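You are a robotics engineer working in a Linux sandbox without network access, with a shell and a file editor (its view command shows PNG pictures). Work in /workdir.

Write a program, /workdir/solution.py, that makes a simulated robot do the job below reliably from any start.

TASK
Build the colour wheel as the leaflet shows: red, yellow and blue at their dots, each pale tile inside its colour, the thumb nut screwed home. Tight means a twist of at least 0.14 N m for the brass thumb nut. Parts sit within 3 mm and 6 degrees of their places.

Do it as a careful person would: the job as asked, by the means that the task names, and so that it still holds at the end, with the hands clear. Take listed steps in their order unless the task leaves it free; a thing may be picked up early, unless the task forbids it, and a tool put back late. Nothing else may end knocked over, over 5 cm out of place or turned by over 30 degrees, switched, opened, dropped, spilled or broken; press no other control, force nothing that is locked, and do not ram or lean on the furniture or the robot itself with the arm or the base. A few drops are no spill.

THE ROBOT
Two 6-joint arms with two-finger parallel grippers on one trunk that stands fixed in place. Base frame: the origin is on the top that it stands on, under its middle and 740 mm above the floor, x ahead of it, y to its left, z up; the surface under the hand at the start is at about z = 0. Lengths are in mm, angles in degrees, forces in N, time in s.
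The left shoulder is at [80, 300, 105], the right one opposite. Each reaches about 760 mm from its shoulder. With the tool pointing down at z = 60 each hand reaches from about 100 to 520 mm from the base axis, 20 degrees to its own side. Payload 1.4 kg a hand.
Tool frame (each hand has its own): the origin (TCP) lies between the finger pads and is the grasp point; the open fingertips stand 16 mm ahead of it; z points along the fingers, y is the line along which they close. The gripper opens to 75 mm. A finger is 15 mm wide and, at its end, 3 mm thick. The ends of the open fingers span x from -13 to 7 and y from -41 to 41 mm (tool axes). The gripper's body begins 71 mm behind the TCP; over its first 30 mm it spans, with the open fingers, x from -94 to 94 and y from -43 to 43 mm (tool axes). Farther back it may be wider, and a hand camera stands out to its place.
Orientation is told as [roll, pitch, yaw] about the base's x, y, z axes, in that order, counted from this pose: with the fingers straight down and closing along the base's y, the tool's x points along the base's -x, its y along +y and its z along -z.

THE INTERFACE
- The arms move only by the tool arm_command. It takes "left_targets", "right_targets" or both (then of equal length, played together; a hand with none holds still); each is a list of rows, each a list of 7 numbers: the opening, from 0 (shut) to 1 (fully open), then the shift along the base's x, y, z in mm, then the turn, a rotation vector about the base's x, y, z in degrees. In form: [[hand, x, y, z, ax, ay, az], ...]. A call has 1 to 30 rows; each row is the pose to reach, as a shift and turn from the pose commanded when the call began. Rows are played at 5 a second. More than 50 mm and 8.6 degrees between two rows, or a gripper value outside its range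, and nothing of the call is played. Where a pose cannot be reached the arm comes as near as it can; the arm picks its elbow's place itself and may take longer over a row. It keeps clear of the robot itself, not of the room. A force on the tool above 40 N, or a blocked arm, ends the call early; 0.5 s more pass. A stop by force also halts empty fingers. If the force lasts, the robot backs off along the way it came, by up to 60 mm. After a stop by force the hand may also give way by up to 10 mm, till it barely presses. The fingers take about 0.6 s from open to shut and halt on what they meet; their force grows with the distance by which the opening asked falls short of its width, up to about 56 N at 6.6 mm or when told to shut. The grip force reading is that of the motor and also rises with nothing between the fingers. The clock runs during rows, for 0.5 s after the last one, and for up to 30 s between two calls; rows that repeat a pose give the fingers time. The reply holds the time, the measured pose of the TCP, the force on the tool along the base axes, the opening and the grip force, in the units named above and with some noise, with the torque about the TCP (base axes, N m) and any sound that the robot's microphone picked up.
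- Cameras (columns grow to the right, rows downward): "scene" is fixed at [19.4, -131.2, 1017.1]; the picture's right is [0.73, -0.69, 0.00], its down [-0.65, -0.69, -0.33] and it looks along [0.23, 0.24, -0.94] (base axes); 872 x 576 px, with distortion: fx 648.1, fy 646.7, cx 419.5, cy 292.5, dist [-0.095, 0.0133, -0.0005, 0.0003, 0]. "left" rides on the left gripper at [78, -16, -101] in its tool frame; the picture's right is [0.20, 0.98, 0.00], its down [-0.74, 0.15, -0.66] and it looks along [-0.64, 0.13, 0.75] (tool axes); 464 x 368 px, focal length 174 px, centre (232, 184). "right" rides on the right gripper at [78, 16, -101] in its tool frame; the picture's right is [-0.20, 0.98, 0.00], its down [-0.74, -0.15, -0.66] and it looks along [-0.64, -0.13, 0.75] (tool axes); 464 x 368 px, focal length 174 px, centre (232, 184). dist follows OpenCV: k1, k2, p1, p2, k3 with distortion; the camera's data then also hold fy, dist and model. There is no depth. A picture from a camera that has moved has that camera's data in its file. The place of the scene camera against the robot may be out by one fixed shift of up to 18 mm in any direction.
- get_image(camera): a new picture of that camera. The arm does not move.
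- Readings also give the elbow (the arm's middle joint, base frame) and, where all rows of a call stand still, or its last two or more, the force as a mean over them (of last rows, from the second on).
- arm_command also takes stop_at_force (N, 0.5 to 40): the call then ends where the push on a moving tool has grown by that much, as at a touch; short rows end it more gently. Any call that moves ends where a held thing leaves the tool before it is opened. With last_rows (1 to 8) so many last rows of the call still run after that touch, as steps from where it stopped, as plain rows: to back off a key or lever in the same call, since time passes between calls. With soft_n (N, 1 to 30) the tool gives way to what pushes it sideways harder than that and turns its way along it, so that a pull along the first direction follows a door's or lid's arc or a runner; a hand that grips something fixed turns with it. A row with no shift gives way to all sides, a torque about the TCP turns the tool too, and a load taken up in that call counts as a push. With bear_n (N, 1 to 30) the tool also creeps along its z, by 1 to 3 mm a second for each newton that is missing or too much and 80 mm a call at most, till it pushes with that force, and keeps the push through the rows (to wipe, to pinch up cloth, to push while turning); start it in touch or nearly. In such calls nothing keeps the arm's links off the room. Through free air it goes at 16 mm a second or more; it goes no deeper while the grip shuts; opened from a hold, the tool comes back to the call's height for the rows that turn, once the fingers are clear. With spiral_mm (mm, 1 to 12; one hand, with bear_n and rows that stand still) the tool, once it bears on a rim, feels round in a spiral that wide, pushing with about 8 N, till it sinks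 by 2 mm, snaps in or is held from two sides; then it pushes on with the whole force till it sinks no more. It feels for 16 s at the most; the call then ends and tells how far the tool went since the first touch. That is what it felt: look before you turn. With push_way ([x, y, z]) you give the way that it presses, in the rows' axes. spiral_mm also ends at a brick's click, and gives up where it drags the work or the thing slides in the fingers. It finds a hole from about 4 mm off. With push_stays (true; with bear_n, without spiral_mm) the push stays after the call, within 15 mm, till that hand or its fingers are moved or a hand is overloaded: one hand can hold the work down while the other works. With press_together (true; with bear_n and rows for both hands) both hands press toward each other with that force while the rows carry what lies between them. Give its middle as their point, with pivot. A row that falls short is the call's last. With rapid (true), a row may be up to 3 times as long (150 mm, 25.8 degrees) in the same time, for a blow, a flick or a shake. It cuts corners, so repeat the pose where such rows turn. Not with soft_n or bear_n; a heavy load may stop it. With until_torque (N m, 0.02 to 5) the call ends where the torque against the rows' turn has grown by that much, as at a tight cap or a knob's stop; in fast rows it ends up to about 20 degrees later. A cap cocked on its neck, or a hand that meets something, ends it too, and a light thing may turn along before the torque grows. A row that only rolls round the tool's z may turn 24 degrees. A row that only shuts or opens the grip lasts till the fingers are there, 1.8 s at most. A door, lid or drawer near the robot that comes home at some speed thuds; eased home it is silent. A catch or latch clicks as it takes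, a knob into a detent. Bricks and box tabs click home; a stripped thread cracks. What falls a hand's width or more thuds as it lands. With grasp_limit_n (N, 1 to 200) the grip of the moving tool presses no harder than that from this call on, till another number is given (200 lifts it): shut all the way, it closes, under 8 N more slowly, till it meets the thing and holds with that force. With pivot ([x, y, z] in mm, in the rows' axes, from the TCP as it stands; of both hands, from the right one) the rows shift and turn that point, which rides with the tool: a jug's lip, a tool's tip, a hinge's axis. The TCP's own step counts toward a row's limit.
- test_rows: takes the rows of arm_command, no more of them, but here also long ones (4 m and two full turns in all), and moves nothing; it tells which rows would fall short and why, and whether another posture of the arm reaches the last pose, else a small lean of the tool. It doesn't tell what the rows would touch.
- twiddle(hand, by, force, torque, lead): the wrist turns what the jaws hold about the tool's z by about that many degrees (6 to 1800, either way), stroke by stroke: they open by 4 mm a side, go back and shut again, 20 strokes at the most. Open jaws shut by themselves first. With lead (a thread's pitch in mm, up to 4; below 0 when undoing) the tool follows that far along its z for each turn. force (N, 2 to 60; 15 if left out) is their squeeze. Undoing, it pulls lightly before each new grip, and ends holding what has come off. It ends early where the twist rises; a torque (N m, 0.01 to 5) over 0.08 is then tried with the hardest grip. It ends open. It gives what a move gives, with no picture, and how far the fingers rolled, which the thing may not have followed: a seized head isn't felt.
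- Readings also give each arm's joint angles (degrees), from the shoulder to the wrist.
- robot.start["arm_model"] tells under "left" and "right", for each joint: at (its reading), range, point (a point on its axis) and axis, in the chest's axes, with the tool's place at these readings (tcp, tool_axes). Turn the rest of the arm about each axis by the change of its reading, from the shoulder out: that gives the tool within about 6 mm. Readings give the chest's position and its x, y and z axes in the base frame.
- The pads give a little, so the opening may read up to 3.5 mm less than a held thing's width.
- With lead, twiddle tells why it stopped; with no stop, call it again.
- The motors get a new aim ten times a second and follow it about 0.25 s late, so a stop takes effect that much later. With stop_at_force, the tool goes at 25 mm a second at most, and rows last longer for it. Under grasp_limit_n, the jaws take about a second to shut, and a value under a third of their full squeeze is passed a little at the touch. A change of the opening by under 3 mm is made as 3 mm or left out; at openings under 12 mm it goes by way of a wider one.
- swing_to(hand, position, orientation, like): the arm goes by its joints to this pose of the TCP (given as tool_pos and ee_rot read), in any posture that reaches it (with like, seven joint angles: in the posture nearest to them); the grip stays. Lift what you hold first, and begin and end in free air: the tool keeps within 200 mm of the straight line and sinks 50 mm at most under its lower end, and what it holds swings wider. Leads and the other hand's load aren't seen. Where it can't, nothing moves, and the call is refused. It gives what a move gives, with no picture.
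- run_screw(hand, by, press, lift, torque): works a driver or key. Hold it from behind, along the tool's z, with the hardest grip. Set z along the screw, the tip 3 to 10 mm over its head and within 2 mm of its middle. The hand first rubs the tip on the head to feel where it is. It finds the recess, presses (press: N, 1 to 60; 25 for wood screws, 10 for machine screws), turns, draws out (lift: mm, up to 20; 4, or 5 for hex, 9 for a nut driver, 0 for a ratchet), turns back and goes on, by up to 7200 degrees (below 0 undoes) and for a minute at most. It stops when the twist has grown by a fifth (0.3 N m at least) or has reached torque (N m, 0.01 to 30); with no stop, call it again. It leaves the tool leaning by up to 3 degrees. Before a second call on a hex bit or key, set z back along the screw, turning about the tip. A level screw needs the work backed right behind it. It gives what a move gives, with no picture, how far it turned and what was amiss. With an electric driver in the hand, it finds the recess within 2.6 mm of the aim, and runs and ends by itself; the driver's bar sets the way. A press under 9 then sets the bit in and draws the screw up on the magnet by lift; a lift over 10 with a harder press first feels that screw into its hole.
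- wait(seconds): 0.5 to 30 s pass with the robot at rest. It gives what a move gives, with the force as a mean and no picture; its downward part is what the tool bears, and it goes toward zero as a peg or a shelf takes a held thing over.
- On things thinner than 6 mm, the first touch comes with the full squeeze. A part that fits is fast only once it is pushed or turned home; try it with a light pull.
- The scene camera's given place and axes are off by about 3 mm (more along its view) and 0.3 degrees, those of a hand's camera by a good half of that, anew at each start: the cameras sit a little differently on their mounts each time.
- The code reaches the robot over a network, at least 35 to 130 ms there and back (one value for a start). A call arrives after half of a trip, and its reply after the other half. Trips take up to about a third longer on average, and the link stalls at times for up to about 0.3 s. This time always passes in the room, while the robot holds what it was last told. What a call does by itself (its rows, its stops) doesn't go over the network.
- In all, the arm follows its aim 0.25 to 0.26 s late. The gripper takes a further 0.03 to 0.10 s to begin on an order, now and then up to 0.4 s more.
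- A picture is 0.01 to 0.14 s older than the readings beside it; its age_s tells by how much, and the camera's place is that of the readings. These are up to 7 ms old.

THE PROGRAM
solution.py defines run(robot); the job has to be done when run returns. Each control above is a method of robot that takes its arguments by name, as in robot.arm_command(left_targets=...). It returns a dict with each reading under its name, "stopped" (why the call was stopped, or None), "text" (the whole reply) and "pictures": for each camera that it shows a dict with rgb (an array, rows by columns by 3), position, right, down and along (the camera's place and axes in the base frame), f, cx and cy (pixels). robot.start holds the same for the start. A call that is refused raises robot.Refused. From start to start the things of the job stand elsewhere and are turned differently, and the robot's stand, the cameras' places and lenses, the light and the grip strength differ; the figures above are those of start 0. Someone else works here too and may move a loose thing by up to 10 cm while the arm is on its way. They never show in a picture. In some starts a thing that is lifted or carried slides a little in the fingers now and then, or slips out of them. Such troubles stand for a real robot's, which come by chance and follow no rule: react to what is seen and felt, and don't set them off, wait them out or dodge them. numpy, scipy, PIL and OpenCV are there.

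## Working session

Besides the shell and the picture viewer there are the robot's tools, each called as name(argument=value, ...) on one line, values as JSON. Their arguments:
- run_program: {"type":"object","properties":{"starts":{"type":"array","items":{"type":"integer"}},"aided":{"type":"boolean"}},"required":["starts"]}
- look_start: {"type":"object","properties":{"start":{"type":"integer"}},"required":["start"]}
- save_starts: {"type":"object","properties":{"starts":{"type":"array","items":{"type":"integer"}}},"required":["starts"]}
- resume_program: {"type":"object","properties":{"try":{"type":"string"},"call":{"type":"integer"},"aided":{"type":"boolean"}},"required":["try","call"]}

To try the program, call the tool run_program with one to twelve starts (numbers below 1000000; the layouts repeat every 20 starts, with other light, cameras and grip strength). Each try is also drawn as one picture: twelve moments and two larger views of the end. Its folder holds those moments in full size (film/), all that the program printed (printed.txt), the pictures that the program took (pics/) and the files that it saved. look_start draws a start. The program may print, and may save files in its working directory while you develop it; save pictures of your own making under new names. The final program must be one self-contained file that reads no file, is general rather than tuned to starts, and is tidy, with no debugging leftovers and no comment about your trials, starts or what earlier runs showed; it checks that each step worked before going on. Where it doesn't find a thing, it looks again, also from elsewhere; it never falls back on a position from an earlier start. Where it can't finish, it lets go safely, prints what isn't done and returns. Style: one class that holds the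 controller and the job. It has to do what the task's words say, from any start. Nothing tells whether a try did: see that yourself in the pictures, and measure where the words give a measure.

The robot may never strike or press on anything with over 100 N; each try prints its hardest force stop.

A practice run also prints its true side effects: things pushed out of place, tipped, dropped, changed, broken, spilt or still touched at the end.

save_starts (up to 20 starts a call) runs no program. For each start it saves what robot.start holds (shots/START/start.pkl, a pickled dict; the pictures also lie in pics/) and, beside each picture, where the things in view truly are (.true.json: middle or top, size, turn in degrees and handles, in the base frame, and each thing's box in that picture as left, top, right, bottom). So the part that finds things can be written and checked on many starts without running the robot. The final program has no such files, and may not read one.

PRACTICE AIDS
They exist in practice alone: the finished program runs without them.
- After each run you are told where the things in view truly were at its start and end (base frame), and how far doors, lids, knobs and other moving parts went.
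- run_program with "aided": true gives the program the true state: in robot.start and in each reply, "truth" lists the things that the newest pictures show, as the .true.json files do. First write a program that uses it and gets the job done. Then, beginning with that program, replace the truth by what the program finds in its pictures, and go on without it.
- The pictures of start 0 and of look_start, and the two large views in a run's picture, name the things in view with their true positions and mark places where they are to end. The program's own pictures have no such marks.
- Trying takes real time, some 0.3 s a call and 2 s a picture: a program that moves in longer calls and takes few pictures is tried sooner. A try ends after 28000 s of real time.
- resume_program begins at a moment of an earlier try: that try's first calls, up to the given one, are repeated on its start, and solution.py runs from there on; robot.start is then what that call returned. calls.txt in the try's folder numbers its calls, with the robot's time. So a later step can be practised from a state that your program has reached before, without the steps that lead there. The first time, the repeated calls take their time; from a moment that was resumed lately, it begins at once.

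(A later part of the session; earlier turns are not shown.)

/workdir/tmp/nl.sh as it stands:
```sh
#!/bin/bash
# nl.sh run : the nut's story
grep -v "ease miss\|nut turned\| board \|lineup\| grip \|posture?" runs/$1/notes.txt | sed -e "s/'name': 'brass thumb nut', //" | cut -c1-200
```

run_program(starts=[24014,502,503,505,506,508,509,511,513,515,517,520], aided=true)

```text
start 24014: the program ran to its end; ended at 1664 s after 790 calls; force stops 0; side effects: none; picture: runs/036_start24014/film.png
truly, at the start (base frame, mm): colour wheel board middle [294.0, -2.0, 34.0], turned -83.0 degrees; large red tile middle [297.0, -224.0, 18.0], turned -83.0 degrees; large orange tile middle [404.0, 331.0, 18.0], turned -102.0 degrees; large yellow tile middle [223.0, 331.0, 18.0], turned 80.0 degrees; large green tile middle [199.0, -222.0, 18.0], turned -97.0 degrees; large blue tile middle [310.0, 327.0, 18.0], turned -76.0 degrees; large purple tile middle [398.0, -227.0, 18.0], turned 95.0 degrees; small pale red tile middle [216.0, 211.0, 18.0], turned -60.0 degrees; small pale orange tile middle [266.0, -318.0, 18.0], turned 4.0 degrees; small pale yellow tile middle [336.0, -317.0, 18.0], turned -171.0 degrees; small pale green tile middle [349.0, 214.0, 18.0], turned -110.0 degrees; small pale blue tile middle [196.0, -317.0, 18.0], turned -21.0 degrees; small pale purple tile middle [284.0, 210.0, 18.0], turned 70.0 degrees; wooden spacer middle [418.0, 210.0, 16.0], turned -90.0 degrees; black pointer middle [250.0, -375.0, 11.0], turned -91.0 degrees; brass thumb nut middle [397.0, -357.0, 11.0], turned 89.0 degrees
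truly, at the end (base frame, mm): colour wheel board middle [294.0, -3.0, 34.0], turned -83.0 degrees; large red tile middle [368.0, 6.0, 25.0], turned -83.0 degrees; large orange tile middle [339.0, -62.0, 25.0], turned -143.0 degrees; large yellow tile middle [265.0, -72.0, 25.0], turned 157.0 degrees; large green tile middle [221.0, -12.0, 25.0], turned 97.0 degrees; large blue tile middle [250.0, 56.0, 25.0], turned 37.0 degrees; large purple tile middle [324.0, 66.0, 25.0], turned -23.0 degrees; small pale red tile middle [331.0, 3.0, 25.0], turned -83.0 degrees; small pale orange tile middle [316.0, -33.0, 25.0], turned -143.0 degrees; small pale yellow tile middle [280.0, -37.0, 25.0], turned 157.0 degrees; small pale green tile middle [258.0, -7.0, 25.0], turned 97.0 degrees; small pale blue tile middle [272.0, 27.0, 25.0], turned 37.0 degrees; small pale purple tile middle [309.0, 32.0, 25.0], turned -23.0 degrees; wooden spacer middle [294.0, -2.0, 31.0], turned 67.0 degrees; black pointer middle [294.0, -3.0, 50.0], turned -143.0 degrees; brass thumb nut middle [294.0, -3.0, 65.0], turned -72.0 degrees
The thumb nut isn't in the fingers.
The thumb nut needs another try.
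The thumb nut isn't in the fingers.
The thumb nut needs another try.
The thumb nut isn't in the fingers.
The thumb nut needs another try.
The thumb nut isn't in the fingers.
The thumb nut needs another try.
The thumb nut needs another try.
The colour wheel is built and its nut is tight.
time 1664.1 placed 15

start 502: the program ran to its end; ended at 1313 s after 594 calls; force stops 0; side effects: none; picture: runs/036_start502/film.png
truly, at the start (base frame, mm): colour wheel board middle [253.0, 106.0, 34.0], turned -94.0 degrees; large red tile middle [292.0, -143.0, 18.0], turned -75.0 degrees; large orange tile middle [381.0, 427.0, 18.0], turned -102.0 degrees; large yellow tile middle [201.0, 426.0, 18.0], turned 80.0 degrees; large blue tile middle [287.0, 422.0, 18.0], turned -76.0 degrees; large purple tile middle [393.0, -132.0, 18.0], turned 103.0 degrees; small pale red tile middle [194.0, 306.0, 18.0], turned -60.0 degrees; small pale orange tile middle [275.0, -241.0, 18.0], turned 12.0 degrees; small pale yellow tile middle [344.0, -230.0, 18.0], turned -163.0 degrees; small pale green tile middle [327.0, 310.0, 18.0], turned -110.0 degrees; small pale blue tile middle [205.0, -249.0, 18.0], turned -13.0 degrees; small pale purple tile middle [262.0, 305.0, 18.0], turned 70.0 degrees; wooden spacer middle [396.0, 306.0, 16.0], turned -90.0 degrees; black pointer middle [267.0, -299.0, 11.0], turned -83.0 degrees; brass thumb nut middle [410.0, -261.0, 11.0], turned 97.0 degrees; tile tray middle [293.0, 375.0, 7.0], turned -90.0 degrees
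truly, at the end (base frame, mm): colour wheel board middle [253.0, 106.0, 34.0], turned -94.0 degrees; large red tile middle [327.0, 100.0, 25.0], turned -94.0 degrees; large orange tile middle [286.0, 39.0, 25.0], turned -154.0 degrees; large yellow tile middle [211.0, 43.0, 25.0], turned 146.0 degrees; large green tile middle [178.0, 110.0, 25.0], turned 86.0 degrees; large blue tile middle [220.0, 172.0, 25.0], turned 26.0 degrees; large purple tile middle [295.0, 168.0, 25.0], turned -34.0 degrees; small pale red tile middle [290.0, 104.0, 25.0], turned -94.0 degrees; small pale orange tile middle [270.0, 72.0, 25.0], turned -153.0 degrees; small pale yellow tile middle [233.0, 75.0, 25.0], turned 146.0 degrees; small pale green tile middle [216.0, 109.0, 25.0], turned 86.0 degrees; small pale blue tile middle [237.0, 138.0, 25.0], turned 26.0 degrees; small pale purple tile middle [274.0, 136.0, 25.0], turned -34.0 degrees; wooden spacer middle [253.0, 106.0, 31.0], turned 58.0 degrees; black pointer middle [253.0, 106.0, 50.0], turned 29.0 degrees; brass thumb nut middle [253.0, 106.0, 65.0], turned 37.0 degrees
The thumb nut isn't in the fingers.
The thumb nut needs another try.
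The thumb nut isn't in the fingers.
The thumb nut needs another try.
The colour wheel is built and its nut is tight.
time 1313.2 placed 15

start 503: the program ran to its end; ended at 1609 s after 731 calls; force stops 0; side effects: none; picture: runs/036_start503/film.png
truly, at the start (base frame, mm): colour wheel board middle [335.0, -5.0, 34.0], turned -88.0 degrees; large red tile middle [329.0, -221.0, 18.0], turned -78.0 degrees; large orange tile middle [444.0, 326.0, 18.0], turned -103.0 degrees; large yellow tile middle [263.0, 330.0, 18.0], turned 79.0 degrees; large green tile middle [231.0, -226.0, 18.0], turned -92.0 degrees; large blue tile middle [350.0, 324.0, 18.0], turned -77.0 degrees; large purple tile middle [429.0, -215.0, 18.0], turned 100.0 degrees; small pale red tile middle [254.0, 210.0, 18.0], turned -61.0 degrees; small pale orange tile middle [305.0, -317.0, 18.0], turned 9.0 degrees; small pale yellow tile middle [375.0, -311.0, 18.0], turned -166.0 degrees; small pale green tile middle [387.0, 211.0, 18.0], turned -111.0 degrees; small pale blue tile middle [235.0, -322.0, 18.0], turned -16.0 degrees; small pale purple tile middle [322.0, 207.0, 18.0], turned 69.0 degrees; wooden spacer middle [456.0, 205.0, 16.0], turned -91.0 degrees; black pointer middle [294.0, -375.0, 11.0], turned -86.0 degrees; brass thumb nut middle [439.0, -345.0, 11.0], turned 94.0 degrees
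truly, at the end (base frame, mm): colour wheel board middle [335.0, -5.0, 34.0], turned -87.0 degrees; large red tile middle [410.0, -2.0, 25.0], turned -87.0 degrees; large orange tile middle [376.0, -68.0, 25.0], turned -148.0 degrees; large yellow tile middle [301.0, -71.0, 25.0], turned 153.0 degrees; large green tile middle [261.0, -8.0, 25.0], turned 93.0 degrees; large blue tile middle [295.0, 58.0, 25.0], turned 32.0 degrees; large purple tile middle [370.0, 61.0, 25.0], turned -27.0 degrees; small pale red tile middle [372.0, -3.0, 25.0], turned -88.0 degrees; small pale orange tile middle [355.0, -36.0, 25.0], turned -147.0 degrees; small pale yellow tile middle [318.0, -38.0, 25.0], turned 153.0 degrees; small pale green tile middle [298.0, -6.0, 25.0], turned 93.0 degrees; small pale blue tile middle [316.0, 26.0, 25.0], turned 32.0 degrees; small pale purple tile middle [352.0, 28.0, 25.0], turned -28.0 degrees; wooden spacer middle [335.0, -5.0, 31.0], turned -146.0 degrees; black pointer middle [335.0, -5.0, 50.0], turned -147.0 degrees; brass thumb nut middle [335.0, -5.0, 65.0], turned 132.0 degrees
The thumb nut isn't in the fingers.
The thumb nut needs another try.
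The thumb nut needs another try.
The thumb nut isn't in the fingers.
The thumb nut needs another try.
The thumb nut needs another try.
The colour wheel is built and its nut is tight.
time 1609.1 placed 15

start 505: the program ran to its end; ended at 1223 s after 542 calls; force stops 0; side effects: none; picture: runs/036_start505/film.png
truly, at the start (base frame, mm): colour wheel board middle [270.0, 17.0, 34.0], turned -91.0 degrees; large red tile middle [313.0, -234.0, 18.0], turned 78.0 degrees; large orange tile middle [404.0, 331.0, 18.0], turned -102.0 degrees; large yellow tile middle [223.0, 331.0, 18.0], turned 80.0 degrees; large blue tile middle [310.0, 327.0, 18.0], turned -76.0 degrees; large purple tile middle [392.0, -231.0, 18.0], turned 94.0 degrees; small pale red tile middle [216.0, 211.0, 18.0], turned -60.0 degrees; small pale orange tile middle [259.0, -320.0, 18.0], turned 3.0 degrees; small pale yellow tile middle [329.0, -320.0, 18.0], turned -172.0 degrees; small pale green tile middle [349.0, 214.0, 18.0], turned -110.0 degrees; small pale blue tile middle [189.0, -318.0, 18.0], turned -22.0 degrees; small pale purple tile middle [284.0, 210.0, 18.0], turned 70.0 degrees; wooden spacer middle [418.0, 210.0, 16.0], turned -90.0 degrees; black pointer middle [242.0, -376.0, 11.0], turned -92.0 degrees; brass thumb nut middle [390.0, -361.0, 11.0], turned 88.0 degrees; tile tray middle [315.0, 280.0, 7.0], turned -90.0 degrees
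truly, at the end (base frame, mm): colour wheel board middle [271.0, 16.0, 34.0], turned -90.0 degrees; large red tile middle [345.0, 15.0, 25.0], turned -90.0 degrees; large orange tile middle [307.0, -49.0, 25.0], turned -150.0 degrees; large yellow tile middle [233.0, -49.0, 25.0], turned 150.0 degrees; large green tile middle [196.0, 16.0, 25.0], turned 89.0 degrees; large blue tile middle [234.0, 80.0, 25.0], turned 30.0 degrees; large purple tile middle [309.0, 80.0, 25.0], turned -30.0 degrees; small pale red tile middle [308.0, 16.0, 25.0], turned -90.0 degrees; small pale orange tile middle [289.0, -16.0, 25.0], turned -151.0 degrees; small pale yellow tile middle [252.0, -16.0, 25.0], turned 150.0 degrees; small pale green tile middle [233.0, 17.0, 25.0], turned 89.0 degrees; small pale blue tile middle [252.0, 48.0, 25.0], turned 31.0 degrees; small pale purple tile middle [289.0, 48.0, 25.0], turned -31.0 degrees; wooden spacer middle [271.0, 16.0, 31.0], turned -121.0 degrees; black pointer middle [270.0, 16.0, 50.0], turned 29.0 degrees; brass thumb nut middle [271.0, 16.0, 65.0], turned 127.0 degrees
The thumb nut isn't in the fingers.
The thumb nut needs another try.
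The thumb nut needs another try.
The thumb nut isn't in the fingers.
The thumb nut needs another try.
The colour wheel is built and its nut is tight.
time 1223.0 placed 15

start 506: the program ran to its end; ended at 1442 s after 680 calls; force stops 0; side effects: none; picture: runs/036_start506/film.png
truly, at the start (base frame, mm): colour wheel board middle [268.0, 48.0, 34.0], turned -97.0 degrees; large red tile middle [293.0, -188.0, 18.0], turned -81.0 degrees; large orange tile middle [404.0, 381.0, 18.0], turned -102.0 degrees; large yellow tile middle [223.0, 381.0, 18.0], turned 80.0 degrees; large blue tile middle [310.0, 377.0, 18.0], turned -76.0 degrees; large purple tile middle [394.0, -186.0, 18.0], turned 97.0 degrees; small pale red tile middle [216.0, 261.0, 18.0], turned -60.0 degrees; small pale orange tile middle [266.0, -283.0, 18.0], turned 6.0 degrees; small pale yellow tile middle [336.0, -279.0, 18.0], turned -169.0 degrees; small pale green tile middle [349.0, 264.0, 18.0], turned -110.0 degrees; small pale blue tile middle [196.0, -285.0, 18.0], turned -19.0 degrees; small pale purple tile middle [284.0, 260.0, 18.0], turned 70.0 degrees; wooden spacer middle [418.0, 260.0, 16.0], turned -90.0 degrees; black pointer middle [252.0, -340.0, 11.0], turned -89.0 degrees; brass thumb nut middle [399.0, -317.0, 11.0], turned 91.0 degrees; tile tray middle [315.0, 330.0, 7.0], turned -90.0 degrees
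truly, at the end (base frame, mm): colour wheel board middle [269.0, 47.0, 34.0], turned -97.0 degrees; large red tile middle [343.0, 38.0, 25.0], turned -97.0 degrees; large orange tile middle [298.0, -21.0, 25.0], turned -157.0 degrees; large yellow tile middle [224.0, -13.0, 25.0], turned 143.0 degrees; large green tile middle [195.0, 55.0, 25.0], turned 83.0 degrees; large blue tile middle [239.0, 115.0, 25.0], turned 23.0 degrees; large purple tile middle [314.0, 106.0, 25.0], turned -37.0 degrees; small pale red tile middle [306.0, 43.0, 25.0], turned -97.0 degrees; small pale orange tile middle [284.0, 13.0, 25.0], turned -156.0 degrees; small pale yellow tile middle [247.0, 18.0, 25.0], turned 143.0 degrees; small pale green tile middle [233.0, 51.0, 25.0], turned 83.0 degrees; small pale blue tile middle [255.0, 81.0, 25.0], turned 23.0 degrees; small pale purple tile middle [291.0, 77.0, 25.0], turned -37.0 degrees; wooden spacer middle [269.0, 47.0, 31.0], turned -127.0 degrees; black pointer middle [269.0, 47.0, 50.0], turned 23.0 degrees; brass thumb nut middle [269.0, 47.0, 65.0], turned -170.0 degrees
The large purple tile needs another try.
The thumb nut isn't in the fingers.
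The thumb nut needs another try.
The thumb nut isn't in the fingers.
The thumb nut needs another try.
The thumb nut isn't in the fingers.
The thumb nut needs another try.
The colour wheel is built and its nut is tight.
time 1441.7 placed 15

start 508: the program ran to its end; ended at 1500 s after 668 calls; force stops 0; side effects: none; picture: runs/036_start508/film.png
truly, at the start (base frame, mm): colour wheel board middle [323.0, 88.0, 34.0], turned -90.0 degrees; large red tile middle [365.0, -120.0, 18.0], turned -82.0 degrees; large orange tile middle [444.0, 401.0, 18.0], turned -105.0 degrees; large yellow tile middle [264.0, 412.0, 18.0], turned 77.0 degrees; large blue tile middle [350.0, 403.0, 18.0], turned -79.0 degrees; large purple tile middle [465.0, -122.0, 18.0], turned 96.0 degrees; small pale red tile middle [251.0, 292.0, 18.0], turned -63.0 degrees; small pale orange tile middle [335.0, -215.0, 18.0], turned 5.0 degrees; small pale yellow tile middle [405.0, -213.0, 18.0], turned -170.0 degrees; small pale green tile middle [383.0, 288.0, 18.0], turned -113.0 degrees; small pale blue tile middle [265.0, -215.0, 18.0], turned -20.0 degrees; small pale purple tile middle [318.0, 287.0, 18.0], turned 67.0 degrees; wooden spacer middle [452.0, 280.0, 16.0], turned -93.0 degrees; black pointer middle [320.0, -272.0, 11.0], turned -90.0 degrees; brass thumb nut middle [467.0, -252.0, 11.0], turned 90.0 degrees; tile tray middle [353.0, 355.0, 7.0], turned -93.0 degrees
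truly, at the end (base frame, mm): colour wheel board middle [325.0, 87.0, 34.0], turned -91.0 degrees; large red tile middle [399.0, 87.0, 25.0], turned -91.0 degrees; large orange tile middle [361.0, 23.0, 25.0], turned -151.0 degrees; large yellow tile middle [287.0, 23.0, 25.0], turned 150.0 degrees; large green tile middle [250.0, 88.0, 25.0], turned 89.0 degrees; large blue tile middle [288.0, 152.0, 25.0], turned 29.0 degrees; large purple tile middle [362.0, 152.0, 25.0], turned -30.0 degrees; small pale red tile middle [361.0, 88.0, 25.0], turned -91.0 degrees; small pale orange tile middle [343.0, 56.0, 25.0], turned -151.0 degrees; small pale yellow tile middle [306.0, 55.0, 25.0], turned 150.0 degrees; small pale green tile middle [287.0, 89.0, 25.0], turned 90.0 degrees; small pale blue tile middle [306.0, 120.0, 25.0], turned 29.0 degrees; small pale purple tile middle [344.0, 120.0, 25.0], turned -31.0 degrees; wooden spacer middle [324.0, 88.0, 31.0], turned 57.0 degrees; black pointer middle [325.0, 87.0, 50.0], turned -151.0 degrees; brass thumb nut middle [325.0, 87.0, 65.0], turned -170.0 degrees
The large blue tile needs another try.
The pale yellow tile needs another try.
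The thumb nut isn't in the fingers.
The thumb nut needs another try.
The thumb nut isn't in the fingers.
The thumb nut needs another try.
The thumb nut isn't in the fingers.
The thumb nut needs another try.
The colour wheel is built and its nut is tight.
time 1500.4 placed 15

start 509: the program ran to its end; ended at 2353 s after 1016 calls; force stops 0; side effects: none; picture: runs/036_start509/film.png
truly, at the start (base frame, mm): colour wheel board middle [358.0, -6.0, 34.0], turned -88.0 degrees; large red tile middle [348.0, -247.0, 18.0], turned -175.0 degrees; large orange tile middle [437.0, 319.0, 18.0], turned -103.0 degrees; large yellow tile middle [257.0, 322.0, 18.0], turned 79.0 degrees; large green tile middle [245.0, -213.0, 18.0], turned -101.0 degrees; large blue tile middle [343.0, 316.0, 18.0], turned -77.0 degrees; large purple tile middle [443.0, -232.0, 18.0], turned 91.0 degrees; small pale red tile middle [248.0, 202.0, 18.0], turned -61.0 degrees; small pale orange tile middle [305.0, -314.0, 18.0], turned 0.0 degrees; small pale yellow tile middle [375.0, -318.0, 18.0], turned -175.0 degrees; small pale green tile middle [381.0, 203.0, 18.0], turned -111.0 degrees; small pale blue tile middle [235.0, -308.0, 18.0], turned -25.0 degrees; small pale purple tile middle [316.0, 199.0, 18.0], turned 69.0 degrees; wooden spacer middle [450.0, 198.0, 16.0], turned -91.0 degrees; black pointer middle [286.0, -370.0, 11.0], turned -95.0 degrees; brass thumb nut middle [434.0, -362.0, 11.0], turned 85.0 degrees
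truly, at the end (base frame, mm): colour wheel board middle [356.0, -6.0, 34.0], turned -88.0 degrees; large red tile middle [430.0, -4.0, 25.0], turned -88.0 degrees; large orange tile middle [396.0, -70.0, 25.0], turned -148.0 degrees; large yellow tile middle [321.0, -72.0, 25.0], turned 152.0 degrees; large green tile middle [281.0, -9.0, 25.0], turned 92.0 degrees; large blue tile middle [317.0, 57.0, 25.0], turned 32.0 degrees; large purple tile middle [391.0, 59.0, 25.0], turned -28.0 degrees; small pale red tile middle [393.0, -4.0, 25.0], turned -88.0 degrees; small pale orange tile middle [376.0, -38.0, 25.0], turned -148.0 degrees; small pale yellow tile middle [339.0, -38.0, 25.0], turned 152.0 degrees; small pale green tile middle [319.0, -7.0, 25.0], turned 92.0 degrees; small pale blue tile middle [337.0, 25.0, 25.0], turned 32.0 degrees; small pale purple tile middle [373.0, 27.0, 25.0], turned -28.0 degrees; wooden spacer middle [356.0, -6.0, 31.0], turned -128.0 degrees; black pointer middle [356.0, -7.0, 50.0], turned -148.0 degrees; brass thumb nut middle [356.0, -6.0, 65.0], turned 16.0 degrees
The thumb nut isn't in the fingers.
The thumb nut needs another try.
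The thumb nut isn't in the fingers.
The thumb nut needs another try.
The thumb nut needs another try.
The thumb nut needs another try.
The pointer needs another try.
The thumb nut needs another try.
The thumb nut needs another try.
The thumb nut needs another try.
The thumb nut needs another try.
The thumb nut needs another try.
The thumb nut needs another try.
The thumb nut needs another try.
The thumb nut needs another try.
The thumb nut needs another try.
The colour wheel is built and its nut is tight.
time 2352.7 placed 15

start 511: the program ran to its end; ended at 1342 s after 601 calls; force stops 0; side effects: none; picture: runs/036_start511/film.png
truly, at the start (base frame, mm): colour wheel board middle [351.0, -52.0, 34.0], turned -85.0 degrees; large red tile middle [347.0, -283.0, 18.0], turned -81.0 degrees; large orange tile middle [440.0, 274.0, 18.0], turned -101.0 degrees; large yellow tile middle [260.0, 270.0, 18.0], turned 81.0 degrees; large green tile middle [249.0, -283.0, 18.0], turned -95.0 degrees; large blue tile middle [346.0, 268.0, 18.0], turned -75.0 degrees; large purple tile middle [448.0, -282.0, 18.0], turned 97.0 degrees; small pale orange tile middle [319.0, -378.0, 18.0], turned 6.0 degrees; small pale yellow tile middle [389.0, -375.0, 18.0], turned -169.0 degrees; small pale green tile middle [388.0, 156.0, 18.0], turned -109.0 degrees; small pale blue tile middle [249.0, -379.0, 18.0], turned -19.0 degrees; small pale purple tile middle [323.0, 150.0, 18.0], turned 71.0 degrees; wooden spacer middle [457.0, 154.0, 16.0], turned -89.0 degrees; black pointer middle [305.0, -435.0, 11.0], turned -89.0 degrees; brass thumb nut middle [452.0, -413.0, 11.0], turned 91.0 degrees; tile and pointer tray middle [349.0, -342.0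, 7.0], turned -89.0 degrees
truly, at the end (base frame, mm): colour wheel board middle [352.0, -51.0, 34.0], turned -86.0 degrees; large red tile middle [426.0, -46.0, 25.0], turned -86.0 degrees; large orange tile middle [394.0, -114.0, 25.0], turned -146.0 degrees; large yellow tile middle [320.0, -118.0, 25.0], turned 154.0 degrees; large green tile middle [278.0, -57.0, 25.0], turned 94.0 degrees; large blue tile middle [310.0, 10.0, 25.0], turned 34.0 degrees; large purple tile middle [385.0, 16.0, 25.0], turned -26.0 degrees; small pale red tile middle [389.0, -49.0, 25.0], turned -86.0 degrees; small pale orange tile middle [372.0, -82.0, 25.0], turned -146.0 degrees; small pale yellow tile middle [337.0, -84.0, 25.0], turned 154.0 degrees; small pale green tile middle [315.0, -53.0, 25.0], turned 95.0 degrees; small pale blue tile middle [332.0, -21.0, 25.0], turned 34.0 degrees; small pale purple tile middle [368.0, -18.0, 25.0], turned -26.0 degrees; wooden spacer middle [352.0, -51.0, 31.0], turned 34.0 degrees; black pointer middle [352.0, -52.0, 50.0], turned -146.0 degrees; brass thumb nut middle [352.0, -51.0, 65.0], turned -99.0 degrees
The pale purple tile needs another try.
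The thumb nut isn't in the fingers.
The thumb nut needs another try.
The thumb nut isn't in the fingers.
The thumb nut needs another try.
The thumb nut needs another try.
The colour wheel is built and its nut is tight.
time 1342.0 placed 15

start 513: the program ran to its end; ended at 1363 s after 607 calls; force stops 0; side effects: none; picture: runs/036_start513/film.png
truly, at the start (base frame, mm): colour wheel board middle [343.0, -2.0, 34.0], turned -92.0 degrees; large red tile middle [353.0, -244.0, 18.0], turned -83.0 degrees; large orange tile middle [435.0, 335.0, 18.0], turned -98.0 degrees; large yellow tile middle [255.0, 324.0, 18.0], turned 84.0 degrees; large green tile middle [255.0, -242.0, 18.0], turned -97.0 degrees; large blue tile middle [358.0, 327.0, 18.0], turned -76.0 degrees; large purple tile middle [454.0, -247.0, 18.0], turned 95.0 degrees; small pale orange tile middle [323.0, -338.0, 18.0], turned 4.0 degrees; small pale yellow tile middle [392.0, -337.0, 18.0], turned -171.0 degrees; small pale green tile middle [388.0, 216.0, 18.0], turned -106.0 degrees; small pale blue tile middle [252.0, -337.0, 18.0], turned -21.0 degrees; small pale purple tile middle [323.0, 207.0, 18.0], turned 74.0 degrees; wooden spacer middle [457.0, 216.0, 16.0], turned -86.0 degrees; black pointer middle [307.0, -395.0, 11.0], turned -91.0 degrees; brass thumb nut middle [454.0, -377.0, 11.0], turned 89.0 degrees; tile tray middle [350.0, 279.0, 7.0], turned -86.0 degrees
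truly, at the end (base frame, mm): colour wheel board middle [345.0, 5.0, 34.0], turned -94.0 degrees; large red tile middle [420.0, 0.0, 25.0], turned -94.0 degrees; large orange tile middle [378.0, -62.0, 25.0], turned -154.0 degrees; large yellow tile middle [304.0, -56.0, 25.0], turned 146.0 degrees; large green tile middle [271.0, 11.0, 25.0], turned 86.0 degrees; large blue tile middle [313.0, 72.0, 25.0], turned 26.0 degrees; large purple tile middle [387.0, 67.0, 25.0], turned -33.0 degrees; small pale red tile middle [383.0, 3.0, 25.0], turned -94.0 degrees; small pale orange tile middle [362.0, -28.0, 25.0], turned -154.0 degrees; small pale yellow tile middle [325.0, -25.0, 25.0], turned 146.0 degrees; small pale green tile middle [308.0, 8.0, 25.0], turned 85.0 degrees; small pale blue tile middle [330.0, 39.0, 25.0], turned 25.0 degrees; small pale purple tile middle [366.0, 35.0, 25.0], turned -34.0 degrees; wooden spacer middle [345.0, 5.0, 31.0], turned 27.0 degrees; black pointer middle [346.0, 5.0, 50.0], turned -155.0 degrees; brass thumb nut middle [325.0, 264.0, 11.0], turned -96.0 degrees
The spacer needs another try.
The thumb nut isn't in the fingers.
The thumb nut needs another try.
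The thumb nut needs another try.
The thumb nut needs another try.
The thumb nut needs another try.
The thumb nut needs another try.
The thumb nut needs another try.
The thumb nut needs another try.
The thumb nut needs another try.
The thumb nut isn't in the fingers.
The thumb nut needs another try.
The thumb nut isn't in the fingers.
The thumb nut needs another try.
The thumb nut isn't in the fingers.
The thumb nut needs another try.
The thumb nut needs another try.
The thumb nut isn't in the fingers.
The thumb nut needs another try.
Stopped: the thumb nut doesn't go into its place
Not done: the thumb nut isn't in its place; the thumb nut isn't tight
time 1363.3 placed 14

start 515: the program ran to its end; ended at 1521 s after 695 calls; force stops 0; side effects: none; picture: runs/036_start515/film.png
truly, at the start (base frame, mm): colour wheel board middle [374.0, 45.0, 34.0], turned 179.0 degrees; large red tile middle [349.0, -184.0, 18.0], turned -79.0 degrees; large orange tile middle [425.0, 371.0, 18.0], turned -101.0 degrees; large yellow tile middle [245.0, 370.0, 18.0], turned 81.0 degrees; large green tile middle [251.0, -189.0, 18.0], turned -93.0 degrees; large blue tile middle [331.0, 367.0, 18.0], turned -75.0 degrees; large purple tile middle [449.0, -179.0, 18.0], turned 99.0 degrees; small pale red tile middle [239.0, 250.0, 18.0], turned -59.0 degrees; small pale orange tile middle [325.0, -280.0, 18.0], turned 8.0 degrees; small pale yellow tile middle [394.0, -274.0, 18.0], turned -167.0 degrees; small pale green tile middle [372.0, 254.0, 18.0], turned -109.0 degrees; small pale blue tile middle [254.0, -284.0, 18.0], turned -17.0 degrees; small pale purple tile middle [307.0, 249.0, 18.0], turned 71.0 degrees; wooden spacer middle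 [441.0, 251.0, 16.0], turned -89.0 degrees; black pointer middle [313.0, -338.0, 11.0], turned -87.0 degrees; brass thumb nut middle [459.0, -309.0, 11.0], turned 93.0 degrees
truly, at the end (base frame, mm): colour wheel board middle [376.0, 45.0, 34.0], turned 179.0 degrees; large red tile middle [375.0, -30.0, 25.0], turned 179.0 degrees; large orange tile middle [310.0, 9.0, 25.0], turned 119.0 degrees; large yellow tile middle [311.0, 83.0, 25.0], turned 60.0 degrees; large green tile middle [376.0, 120.0, 25.0], turned -1.0 degrees; large blue tile middle [440.0, 82.0, 25.0], turned -61.0 degrees; large purple tile middle [440.0, 7.0, 25.0], turned -121.0 degrees; small pale red tile middle [376.0, 8.0, 25.0], turned 180.0 degrees; small pale orange tile middle [343.0, 27.0, 25.0], turned 119.0 degrees; small pale yellow tile middle [343.0, 64.0, 25.0], turned 60.0 degrees; small pale green tile middle [376.0, 82.0, 25.0], turned -1.0 degrees; small pale blue tile middle [407.0, 63.0, 25.0], turned -61.0 degrees; small pale purple tile middle [407.0, 26.0, 25.0], turned -121.0 degrees; wooden spacer middle [376.0, 46.0, 31.0], turned -121.0 degrees; black pointer middle [375.0, 45.0, 50.0], turned -61.0 degrees; brass thumb nut middle [376.0, 45.0, 65.0], turned 22.0 degrees
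The pale yellow tile needs another try.
The thumb nut isn't in the fingers.
The thumb nut needs another try.
The thumb nut isn't in the fingers.
The thumb nut needs another try.
The thumb nut isn't in the fingers.
The thumb nut needs another try.
The thumb nut needs another try.
The thumb nut isn't in the fingers.
The thumb nut needs another try.
The colour wheel is built and its nut is tight.
time 1521.2 placed 15

start 517: the program ran to its end; ended at 1491 s after 693 calls; force stops 0; side effects: none; picture: runs/036_start517/film.png
truly, at the start (base frame, mm): colour wheel board middle [250.0, 53.0, 34.0], turned -89.0 degrees; large red tile middle [293.0, -176.0, 18.0], turned -87.0 degrees; large orange tile middle [383.0, 366.0, 18.0], turned -101.0 degrees; large yellow tile middle [203.0, 364.0, 18.0], turned 81.0 degrees; large blue tile middle [289.0, 361.0, 18.0], turned -75.0 degrees; large purple tile middle [393.0, -186.0, 18.0], turned 91.0 degrees; small pale red tile middle [198.0, 243.0, 18.0], turned -59.0 degrees; small pale orange tile middle [255.0, -267.0, 18.0], turned 0.0 degrees; small pale yellow tile middle [325.0, -272.0, 18.0], turned -175.0 degrees; small pale green tile middle [330.0, 249.0, 18.0], turned -109.0 degrees; small pale blue tile middle [185.0, -261.0, 18.0], turned -25.0 degrees; small pale purple tile middle [265.0, 243.0, 18.0], turned 71.0 degrees; wooden spacer middle [399.0, 245.0, 16.0], turned -89.0 degrees; black pointer middle [235.0, -323.0, 11.0], turned -95.0 degrees; brass thumb nut middle [383.0, -316.0, 11.0], turned 85.0 degrees; tile tray middle [295.0, 314.0, 7.0], turned -89.0 degrees
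truly, at the end (base frame, mm): colour wheel board middle [250.0, 53.0, 34.0], turned -89.0 degrees; large red tile middle [325.0, 54.0, 25.0], turned -89.0 degrees; large orange tile middle [288.0, -11.0, 25.0], turned -148.0 degrees; large yellow tile middle [214.0, -13.0, 25.0], turned 151.0 degrees; large green tile middle [175.0, 51.0, 25.0], turned 91.0 degrees; large blue tile middle [212.0, 116.0, 25.0], turned 31.0 degrees; large purple tile middle [286.0, 118.0, 25.0], turned -28.0 degrees; small pale red tile middle [287.0, 54.0, 25.0], turned -89.0 degrees; small pale orange tile middle [269.0, 21.0, 25.0], turned -150.0 degrees; small pale yellow tile middle [232.0, 20.0, 25.0], turned 150.0 degrees; small pale green tile middle [213.0, 52.0, 25.0], turned 91.0 degrees; small pale blue tile middle [231.0, 84.0, 25.0], turned 31.0 degrees; small pale purple tile middle [268.0, 85.0, 25.0], turned -29.0 degrees; wooden spacer middle [250.0, 53.0, 31.0], turned -148.0 degrees; black pointer middle [250.0, 52.0, 50.0], turned 31.0 degrees; brass thumb nut middle [250.0, 53.0, 65.0], turned -150.0 degrees
The thumb nut isn't in the fingers.
The thumb nut needs another try.
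The thumb nut isn't in the fingers.
The thumb nut needs another try.
The thumb nut isn't in the fingers.
The thumb nut needs another try.
The thumb nut isn't in the fingers.
The thumb nut needs another try.
The colour wheel is built and its nut is tight.
time 1490.5 placed 15

start 520: the program ran to its end; ended at 2572 s after 1123 calls; force stops 0; side effects: none; picture: runs/036_start520/film.png
truly, at the start (base frame, mm): colour wheel board middle [374.0, 117.0, 34.0], turned -89.0 degrees; large red tile middle [356.0, -140.0, 18.0], turned -86.0 degrees; large orange tile middle [454.0, 431.0, 18.0], turned -102.0 degrees; large yellow tile middle [273.0, 431.0, 18.0], turned 80.0 degrees; large green tile middle [258.0, -132.0, 18.0], turned -100.0 degrees; large blue tile middle [360.0, 427.0, 18.0], turned -76.0 degrees; large purple tile middle [456.0, -149.0, 18.0], turned 92.0 degrees; small pale red tile middle [266.0, 311.0, 18.0], turned -60.0 degrees; small pale orange tile middle [319.0, -233.0, 18.0], turned 1.0 degrees; small pale yellow tile middle [389.0, -236.0, 18.0], turned -174.0 degrees; small pale green tile middle [399.0, 314.0, 18.0], turned -110.0 degrees; small pale blue tile middle [249.0, -227.0, 18.0], turned -24.0 degrees; small pale purple tile middle [334.0, 310.0, 18.0], turned 70.0 degrees; wooden spacer middle [468.0, 310.0, 16.0], turned -90.0 degrees; black pointer middle [300.0, -288.0, 11.0], turned -94.0 degrees; brass thumb nut middle [448.0, -279.0, 11.0], turned 86.0 degrees
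truly, at the end (base frame, mm): colour wheel board middle [373.0, 117.0, 34.0], turned -89.0 degrees; large red tile middle [447.0, 118.0, 25.0], turned -89.0 degrees; large orange tile middle [411.0, 53.0, 25.0], turned -149.0 degrees; large yellow tile middle [337.0, 52.0, 25.0], turned 151.0 degrees; large green tile middle [299.0, 116.0, 25.0], turned 91.0 degrees; large blue tile middle [335.0, 181.0, 25.0], turned 31.0 degrees; large purple tile middle [409.0, 182.0, 25.0], turned -29.0 degrees; small pale red tile middle [410.0, 117.0, 25.0], turned -90.0 degrees; small pale orange tile middle [392.0, 85.0, 25.0], turned -149.0 degrees; small pale yellow tile middle [356.0, 84.0, 25.0], turned 151.0 degrees; small pale green tile middle [336.0, 116.0, 25.0], turned 91.0 degrees; small pale blue tile middle [354.0, 149.0, 25.0], turned 31.0 degrees; small pale purple tile middle [392.0, 150.0, 25.0], turned -29.0 degrees; wooden spacer middle [373.0, 117.0, 31.0], turned 31.0 degrees; black pointer middle [373.0, 117.0, 50.0], turned 31.0 degrees; brass thumb nut middle [373.0, 117.0, 65.0], turned 168.0 degrees
The pale red tile needs another try.
The thumb nut isn't in the fingers.
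The thumb nut needs another try.
The pointer needs another try.
The thumb nut isn't in the fingers.
The thumb nut needs another try.
The pointer needs another try.
The pointer needs another try.
The colour wheel is built and its nut is tight.
time 2572.0 placed 15
```

```bash
cd /workdir; for r in runs/036_*; do echo "== $r"; sed '/before thumb nut/q' $r/notes.txt | grep "MOVED\|NO APP\|BLOCKED\|PUT BACK\|LOST\|NOT SEATED\|SEARCH\|STOPPED" | cut -c1-140; done; tmp/nl.sh 036_start513 | sed -n '/before thumb nut/,$p' | grep -v "SEEK\|POINTER" | cut -c1-170
```

```text
== runs/036_start24014
== runs/036_start502
== runs/036_start503
 109.8 c48 p20 SEARCH spacer
== runs/036_start505
== runs/036_start506
 274.2 c124 p46 PUT BACK large purple tile
== runs/036_start508
 136.4 c60 p26 MOVED large blue tile
 503.8 c220 p76 MOVED pale yellow tile
 503.8 c220 p76 SEARCH pale yellow tile
== runs/036_start509
== runs/036_start511
 533.7 c249 p90 NO APPROACH
== runs/036_start513
 621.8 c280 p98 MOVED spacer
== runs/036_start515
 415.4 c198 p72 MOVED pale yellow tile
== runs/036_start517
== runs/036_start520
 106.0 c47 p20 SEARCH large purple tile
 116.6 c50 p21 SEARCH thumb nut
 653.3 c281 p93 MOVED pale red tile
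 653.3 c281 p93 SEARCH pale red tile
 726.3 c324 p111 CHECKPOINT before thumb nut
 726.3 c324 p111 PLAN thumb nut right cost 0.26 yaw -90.00 lean 0.00 relay False [343.73 0.65]
 731.5 c326 p112 refit 0.87 75 [0.74 -0.86 0.38] z 2.83 tilt 0.48 [45.60 0.69 0.80 0.00] 1.26
 735.2 c328 p113 refit 0.83 75 [0.01 2.10 1.37] z 4.20 tilt 0.38 [42.88 0.71 0.70 0.00] 0.58
 744.7 c332 p113 shut 26.90 touched True z 1.12 seen 4.20 off [0.94 -0.19 0.87]
 746.3 c334 p114 SIDES [0.79 0.40] NUT
 746.3 c334 p114 ARRIVED {'centre': [450.0, -377.0, 32.0], 'size': [28.0, 28.0, 14.0], 'yaw': 89.0, 'tilt': 1, 'foot_top_z': [25.0, 39.0]}
 752.2 c335 p114 DROP 1 [405.07 -216.29 75.18] 18.13
 754.7 c337 p114 LOST thumb nut 0.00 [408.13 -210.96 56.25]
 757.5 c339 p114 CHECKPOINT dropped
 761.1 c341 p115 SEARCH thumb nut
 764.5 c343 p116   saw thumb nut 0.59 [416.27 -176.13 4.06] 0.00 [37.88 0.79 0.63 0.00] 0.28 
 778.4 c349 p119 EXAMINED ON_EDGE [417.39 -173.25 2.42] true dz -0.1 tilt 134 at [420.0, -172.0, 15.0] yaw 79.0
 778.4 c349 p119 PLAN to turn right ON_EDGE 0.10 [317.49 -315.53] -90.00
 783.6 c351 p120 refit 0.61 102 [8.83 0.08 -6.08] z -3.11 tilt 10.55 [38.63 0.78 0.53 0.00] 0.18
 787.3 c353 p121 refit 0.49 99 [0.36 -0.55 5.64] z 2.38 tilt 12.43 [38.63 0.78 0.53 0.00] 0.18
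 790.1 c354 p121 BLOCKED 13.29
 796.1 c356 p122 PLAN to turn right ON_EDGE 0.46 [317.49 -315.53] 80.00
 801.5 c358 p123 refit 0.56 105 [10.16 2.62 -17.09] z -21.82 tilt 5.94 [38.63 0.78 0.53 0.00] 0.18
 801.5 c359 p124 refit 0.58 104 [1.16 -0.50 -2.57] z -24.50 tilt 7.00 [38.63 0.78 0.53 0.00] 0.18
 801.5 c360 p125 refit 0.57 104 [0.38 -0.10 -0.03] z -24.58 tilt 5.50 [38.63 0.78 0.53 0.00] 0.18
 801.5 c361 p126 refit 0.45 104 [3.11 -2.60 -5.74] z -30.64 tilt 6.31 [38.63 0.78 0.53 0.00] 0.18
 801.5 c361 p126 NO APPROACH
 807.1 c363 p127 PLAN to turn right ON_EDGE 3.08 [317.49 -315.53] -90.00
 812.3 c365 p128 refit 0.54 96 [-14.22 6.97 -1.32] z -24.42 tilt 1.25 [38.63 0.78 0.53 0.00] 0.18
 818.8 c368 p129 refit 0.46 101 [-9.19 2.10 -2.49] z -26.71 tilt 16.43 [38.63 0.78 0.53 0.00] 0.18
 821.6 c369 p129 BLOCKED 25.26
 827.0 c371 p130 PLAN to turn right ON_EDGE 6.08 [317.49 -315.53] -90.00
 832.5 c373 p131 refit 0.64 96 [-8.69 -0.10 1.84] z -22.40 tilt 3.20 [38.63 0.78 0.53 0.00] 0.18
 838.9 c376 p132 refit 0.53 93 [2.18 -2.09 1.81] z -20.51 tilt 3.60 [38.63 0.78 0.53 0.00] 0.18
 841.9 c378 p133 refit 0.48 94 [0.91 -0.47 0.21] z -20.27 tilt 3.18 [38.63 0.78 0.53 0.00] 0.18
 844.7 c379 p133 BLOCKED 20.88
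 849.5 c381 p134 PLAN to turn right ON_EDGE 9.09 [317.49 -315.53] -90.00
 854.7 c383 p135 refit 0.62 96 [0.30 -0.62 -8.82] z -29.31 tilt 5.73 [38.63 0.78 0.53 0.00] 0.18
 858.6 c385 p136 refit 0.58 97 [0.69 -0.23 3.12] z -26.15 tilt 2.33 [38.63 0.78 0.53 0.00] 0.18
 861.5 c386 p136 BLOCKED 25.94
 866.9 c388 p137 PLAN to turn right ON_EDGE 12.09 [317.49 -315.53] -90.00
 872.6 c390 p138 refit 0.65 91 [-8.62 1.57 -3.20] z -29.45 tilt 9.50 [38.63 0.78 0.53 0.00] 0.18
 879.1 c393 p139 refit 0.43 91 [2.51 0.03 3.78] z -25.32 tilt 11.70 [38.63 0.78 0.53 0.00] 0.18
 881.9 c394 p139 BLOCKED 29.34
 886.9 c396 p140 PLAN to turn right ON_EDGE 12.42 [317.49 -315.53] -90.00
 892.8 c398 p141 refit 0.51 84 [0.80 -0.61 13.18] z -16.34 tilt 3.89 [38.63 0.78 0.53 0.00] 0.18
 896.0 c400 p142 refit 0.32 84 [6.91 -1.74 5.77] z -11.06 tilt 7.75 [38.63 0.78 0.53 0.00] 0.18
 898.9 c402 p143 refit 0.45 89 [-3.27 -1.89 3.49] z -12.74 tilt 17.31 [38.63 0.78 0.53 0.00] 0.18
 901.7 c404 p144 refit 0.56 89 [-2.57 -2.04 5.05] z -11.22 tilt 19.13 [38.63 0.78 0.53 0.00] 0.18
 904.5 c405 p144 BLOCKED 12.80
 909.7 c407 p145 PLAN to turn right ON_EDGE 15.18 [317.49 -315.53] -90.00
 915.4 c409 p146 refit 0.50 102 [5.75 1.68 10.52] z -3.12 tilt 20.75 [38.63 0.78 0.53 0.00] 0.18
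 921.5 c412 p147 refit 0.55 102 [1.39 -0.91 0.18] z -3.45 tilt 19.39 [38.63 0.78 0.53 0.00] 0.18
 928.7 c415 p147 shut 4.50 touched True z 1.63 seen -3.45 off [0.16 -4.31 -1.04]
 928.7 c415 p147 LOST thumb nut 4.50 [417.67 -180.43 1.71]
 936.5 c419 p148 SEARCH thumb nut
 947.3 c423 p150   fallen? NUT 0.61 0.61 [368.16 -140.29 4.80] [-4.47 1.37 -0.04] 6.82
 947.3 c423 p150   fallen? NUT 0.61 0.61 [368.84 -142.54 8.59] [-6.40 -0.76 -0.18] 6.38
 947.3 c423 p150   fallen? ON_EDGE 0.55 0.55 [369.29 -146.88 15.86] [-0.85 1.49 64.39] 6.17
 947.3 c423 p150   fallen? OVERTURNED 0.81 0.81 [368.31 -131.84 -4.10] [3.33 1.33 0.02] 6.40
 947.3 c423 p150   fallen? OVERTURNED 0.65 0.65 [368.26 -133.11 5.85] [15.23 0.67 -0.12] 6.10
 947.3 c423 p150   fallen? OVERTURNED 0.67 0.67 [369.07 -136.45 11.07] [11.77 -3.13 -0.05] 5.91
 964.6 c429 p153 EXAMINED OVERTURNED [370.37 -134.13 -2.49] true dz 4.1 tilt 180 at [370.0, -134.0, 7.0] yaw 148.0
 964.6 c429 p153 PLAN to turn right OVERTURNED 0.07 [317.49 -315.53] -30.00
 972.8 c431 p154 refit 0.84 112 [0.48 -1.56 -1.24] z -3.77 tilt 3.67 [40.87 0.76 0.51 0.00] 0.09
 976.4 c433 p155 refit 0.68 112 [-1.87 1.80 2.61] z -1.27 tilt 4.97 [40.87 0.76 0.51 0.00] 0.09
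 983.2 c436 p155 shut 16.00 touched True z 10.24 seen -1.27 off [-1.03 0.03 0.71]
 983.2 c436 p155 LOST thumb nut 16.00 [369.77 -133.24 10.24]
 990.4 c440 p156 SEARCH thumb nut
 993.4 c442 p157   fallen? NUT 0.91 0.91 [367.83 -135.90 -0.57] [-4.69 -0.80 0.01] 0.26
 993.4 c442 p157   fallen? NUT 0.91 0.91 [367.68 -135.83 -0.00] [-4.33 -0.73 0.04] 0.26
 993.4 c442 p157   fallen? NUT 0.90 0.90 [367.26 -135.75 0.92] [-3.86 0.16 0.17] 0.24
 993.4 c442 p157   fallen? ON_EDGE 0.60 0.61 [368.41 -134.95 -4.52] [-6.47 -1.58 -142.16] 1.16
 993.4 c442 p157   fallen? ON_EDGE 0.63 0.63 [364.46 -134.44 4.56] [-0.01 0.02 93.88] 0.65
 993.4 c442 p157   fallen? ON_EDGE 0.56 0.56 [358.60 -138.92 21.10] [0.16 8.10 -6.08] 0.84
 993.4 c442 p157   fallen? OVERTURNED 0.86 0.86 [368.98 -134.87 -1.21] [-1.75 -0.83 -0.01] 0.29
 993.4 c442 p157   fallen? OVERTURNED 0.86 0.86 [368.72 -135.02 -0.21] [-2.17 -0.92 -0.01] 0.29
 993.4 c442 p157   fallen? OVERTURNED 0.85 0.85 [368.43 -135.16 0.90] [-2.49 -0.94 -0.00] 0.28
1013.1 c448 p160 EXAMINED OVERTURNED [368.89 -133.99 -0.75] true None
1013.1 c448 p160 PLAN to turn right OVERTURNED 0.08 [317.49 -315.53] -30.00
1019.9 c450 p161 refit 0.71 112 [-0.66 0.49 2.83] z 2.06 tilt 3.87 [41.06 0.75 0.51 0.00] 0.10
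1023.4 c452 p162 refit 0.67 109 [0.11 -2.06 1.65] z 3.69 tilt 3.94 [41.06 0.75 0.51 0.00] 0.10
1026.3 c454 p163 refit 0.58 113 [-0.26 1.38 -1.80] z 1.89 tilt 6.79 [41.06 0.75 0.51 0.00] 0.10
1033.1 c457 p163 shut 16.00 touched True z 11.77 seen 1.89 off [2.05 1.10 1.29]
1033.1 c457 p163 LOST thumb nut 16.00 [365.81 -134.85 11.78]
1040.1 c461 p164 SEARCH thumb nut
1043.0 c463 p165   fallen? NUT 0.91 0.91 [363.13 -133.15 -0.83] [-3.06 -0.94 0.06] 0.20
1043.0 c463 p165   fallen? NUT 0.96 0.96 [362.58 -133.34 0.65] [-3.29 -0.14 0.03] 0.21
1043.0 c463 p165   fallen? NUT 0.96 0.96 [362.14 -133.34 1.80] [-2.88 0.54 0.05] 0.22
1043.0 c463 p165   fallen? ON_EDGE 0.59 0.59 [364.73 -131.76 -6.63] [-3.64 -1.01 -153.33] 1.07
1043.0 c463 p165   fallen? ON_EDGE 0.57 0.57 [360.02 -137.87 4.03] [-9.44 9.50 88.38] 0.29
1043.0 c463 p165   fallen? ON_EDGE 0.54 0.54 [357.48 -137.06 16.60] [-0.67 2.72 26.15] 0.63
1043.0 c463 p165   fallen? OVERTURNED 0.83 0.83 [364.19 -132.42 -0.89] [-2.09 -1.98 0.00] 0.16
1043.0 c463 p165   fallen? OVERTURNED 0.84 0.84 [363.77 -132.49 0.22] [-1.92 -1.34 -0.00] 0.16
1043.0 c463 p165   fallen? OVERTURNED 0.84 0.84 [363.49 -132.60 1.29] [-1.92 -1.31 -0.00] 0.16
1062.8 c469 p168 EXAMINED NUT [363.97 -131.09 -3.18] true dz -1.8 tilt 180 at [364.0, -132.0, 7.0] yaw 129.0
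1062.8 c469 p168 PLAN thumb nut right cost 3.79 yaw -30.00 lean 0.00 relay True [180.00 20.00]
1069.9 c471 p169 refit 0.74 78 [0.10 0.18 -1.67] z -4.85 tilt 12.64 [41.35 0.77 0.42 0.00] 0.03
1073.6 c473 p170 refit 0.67 79 [-1.65 1.64 -0.23] z -4.56 tilt 18.80 [42.06 0.79 0.32 0.00] 0.02
1076.4 c474 p170 BLOCKED 18.49
1082.0 c476 p171 PLAN thumb nut right cost 3.79 yaw 75.00 lean 0.00 relay True [180.00 20.00]
1086.5 c478 p172 refit 0.62 78 [6.70 2.76 -8.24] z -13.55 tilt 18.33 [40.93 0.85 0.28 0.00] 0.55
1090.4 c480 p173 refit 0.60 78 [-4.47 -3.83 6.03] z -6.79 tilt 11.96 [41.92 0.87 0.21 0.00] 1.02
1097.2 c483 p173 shut 26.20 touched True z 3.38 seen -6.79 off [1.34 1.23 1.29]
1098.7 c485 p174 SIDES [0.52 0.69] NUT
1114.7 c491 p175 PLAN to turn left OVERTURNED 0.07 [323.74 261.05] -30.00
1125.5 c494 p176 refit 0.87 110 [7.40 2.63 -1.90] z 2.10 tilt 0.06 [42.03 0.75 0.52 0.00] 0.12
1131.8 c497 p177 refit 0.80 113 [-0.11 -0.84 -0.57] z 1.52 tilt 0.24 [42.03 0.75 0.52 0.00] 0.12
1138.6 c500 p177 shut 26.20 touched True z 1.25 seen 1.52 off [0.34 1.16 0.17]
1140.1 c502 p178 SIDES [0.39 0.77] OVERTURNED
1156.9 c508 p179 PLAN turn left OVERTURNED 0.16 60.02
1163.1 c510 p180 refit 0.81 108 [-1.60 2.17 0.72] z 2.87 tilt 0.06 [42.03 0.75 0.52 0.00] 0.12
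1166.6 c512 p181 refit 0.79 107 [-1.24 -0.76 1.23] z 4.10 tilt 0.32 [42.03 0.75 0.52 0.00] 0.12
1173.4 c515 p181 shut 26.90 touched True z 4.50 seen 4.10 off [0.99 -0.25 -0.13]
1189.0 c523 p183 PLAN turn left ON_EDGE 0.15 60.02
1195.0 c525 p184 refit 0.88 104 [0.63 -0.98 -1.12] z 2.99 tilt 0.77 [42.03 0.75 0.52 0.00] 0.12
1198.7 c527 p185 refit 0.86 104 [-0.80 -0.41 -0.72] z 2.27 tilt 0.81 [42.03 0.75 0.52 0.00] 0.12
1205.7 c530 p185 shut 26.20 touched True z 4.15 seen 2.27 off [1.08 -1.08 1.08]
1221.5 c538 p187 PLAN thumb nut left cost 0.19 yaw -150.00 lean 0.00 relay False [345.87 2.36]
1226.5 c540 p188 refit 0.81 75 [-5.43 -1.35 0.81] z 3.07 tilt 0.32 [43.48 0.73 0.79 0.00] 0.32
1230.0 c542 p189 refit 0.83 75 [-1.22 0.07 0.71] z 3.78 tilt 0.37 [42.88 0.73 0.64 0.00] 0.30
1236.8 c545 p189 shut 26.20 touched True z 3.50 seen 3.78 off [0.09 0.23 -0.32]
1238.3 c547 p190 SIDES [0.76 0.43] NUT
1238.3 c547 p190 ARRIVED {'centre': [319.0, 253.0, 37.0], 'size': [28.0, 28.0, 14.0], 'yaw': -134.0, 'tilt': 1, 'foot_top_z': [29.0, 44.0]}
1241.0 c548 p190 DROP 2 [321.08 233.44 77.74] 7.82
1243.5 c550 p190 LOST thumb nut 0.00 [319.73 230.87 56.86]
1246.2 c552 p190 CHECKPOINT dropped
1250.4 c554 p191 SEARCH thumb nut
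1253.9 c556 p192   saw thumb nut 0.87 [298.92 196.12 4.31] -0.00 [52.53 0.65 1.00 0.00] 1.50 
1266.9 c562 p195 EXAMINED OVERTURNED [298.30 193.40 5.99] true dz -0.3 tilt 180 at [300.0, 195.0, 11.0] yaw 87.0
1266.9 c562 p195 PLAN to turn left OVERTURNED 0.07 [323.74 261.05] 10.00
1274.6 c564 p196 refit 0.81 113 [1.46 -0.99 -3.27] z 2.68 tilt 1.07 [41.80 0.74 0.57 0.00] 0.16
1278.5 c566 p197 refit 0.73 113 [-0.29 1.15 0.63] z 3.33 tilt 1.69 [41.80 0.74 0.57 0.00] 0.16
1285.2 c569 p197 shut 26.20 touched True z 3.67 seen 3.33 off [0.02 -0.48 -0.28]
1286.8 c571 p198 SIDES [0.59 0.90] OVERTURNED
1299.7 c577 p199 PLAN turn left OVERTURNED 0.16 -79.83
1303.5 c579 p200 refit 0.88 108 [-1.29 0.26 0.26] z 3.04 tilt 0.04 [41.80 0.74 0.57 0.00] 0.16
1307.2 c581 p201 refit 0.89 106 [1.28 -0.65 1.23] z 4.28 tilt 0.05 [41.80 0.74 0.57 0.00] 0.16
1314.0 c584 p201 shut 26.90 touched True z 5.53 seen 4.28 off [0.36 -0.41 0.11]
1330.4 c592 p203 PLAN turn left ON_EDGE 0.15 -79.83
1334.0 c594 p204 refit 0.89 104 [-1.15 7.92 0.09] z 4.37 tilt 0.08 [41.80 0.74 0.57 0.00] 0.16
1340.3 c597 p205 refit 0.77 104 [1.53 0.72 -1.85] z 2.52 tilt 0.46 [41.80 0.74 0.57 0.00] 0.16
1347.3 c600 p205 shut 26.20 touched True z 5.26 seen 2.52 off [1.14 0.66 1.23]
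1358.7 c606 p206 FAIL the thumb nut doesn't go into its place
1363.3 c607 p206 END real 1426.60
```

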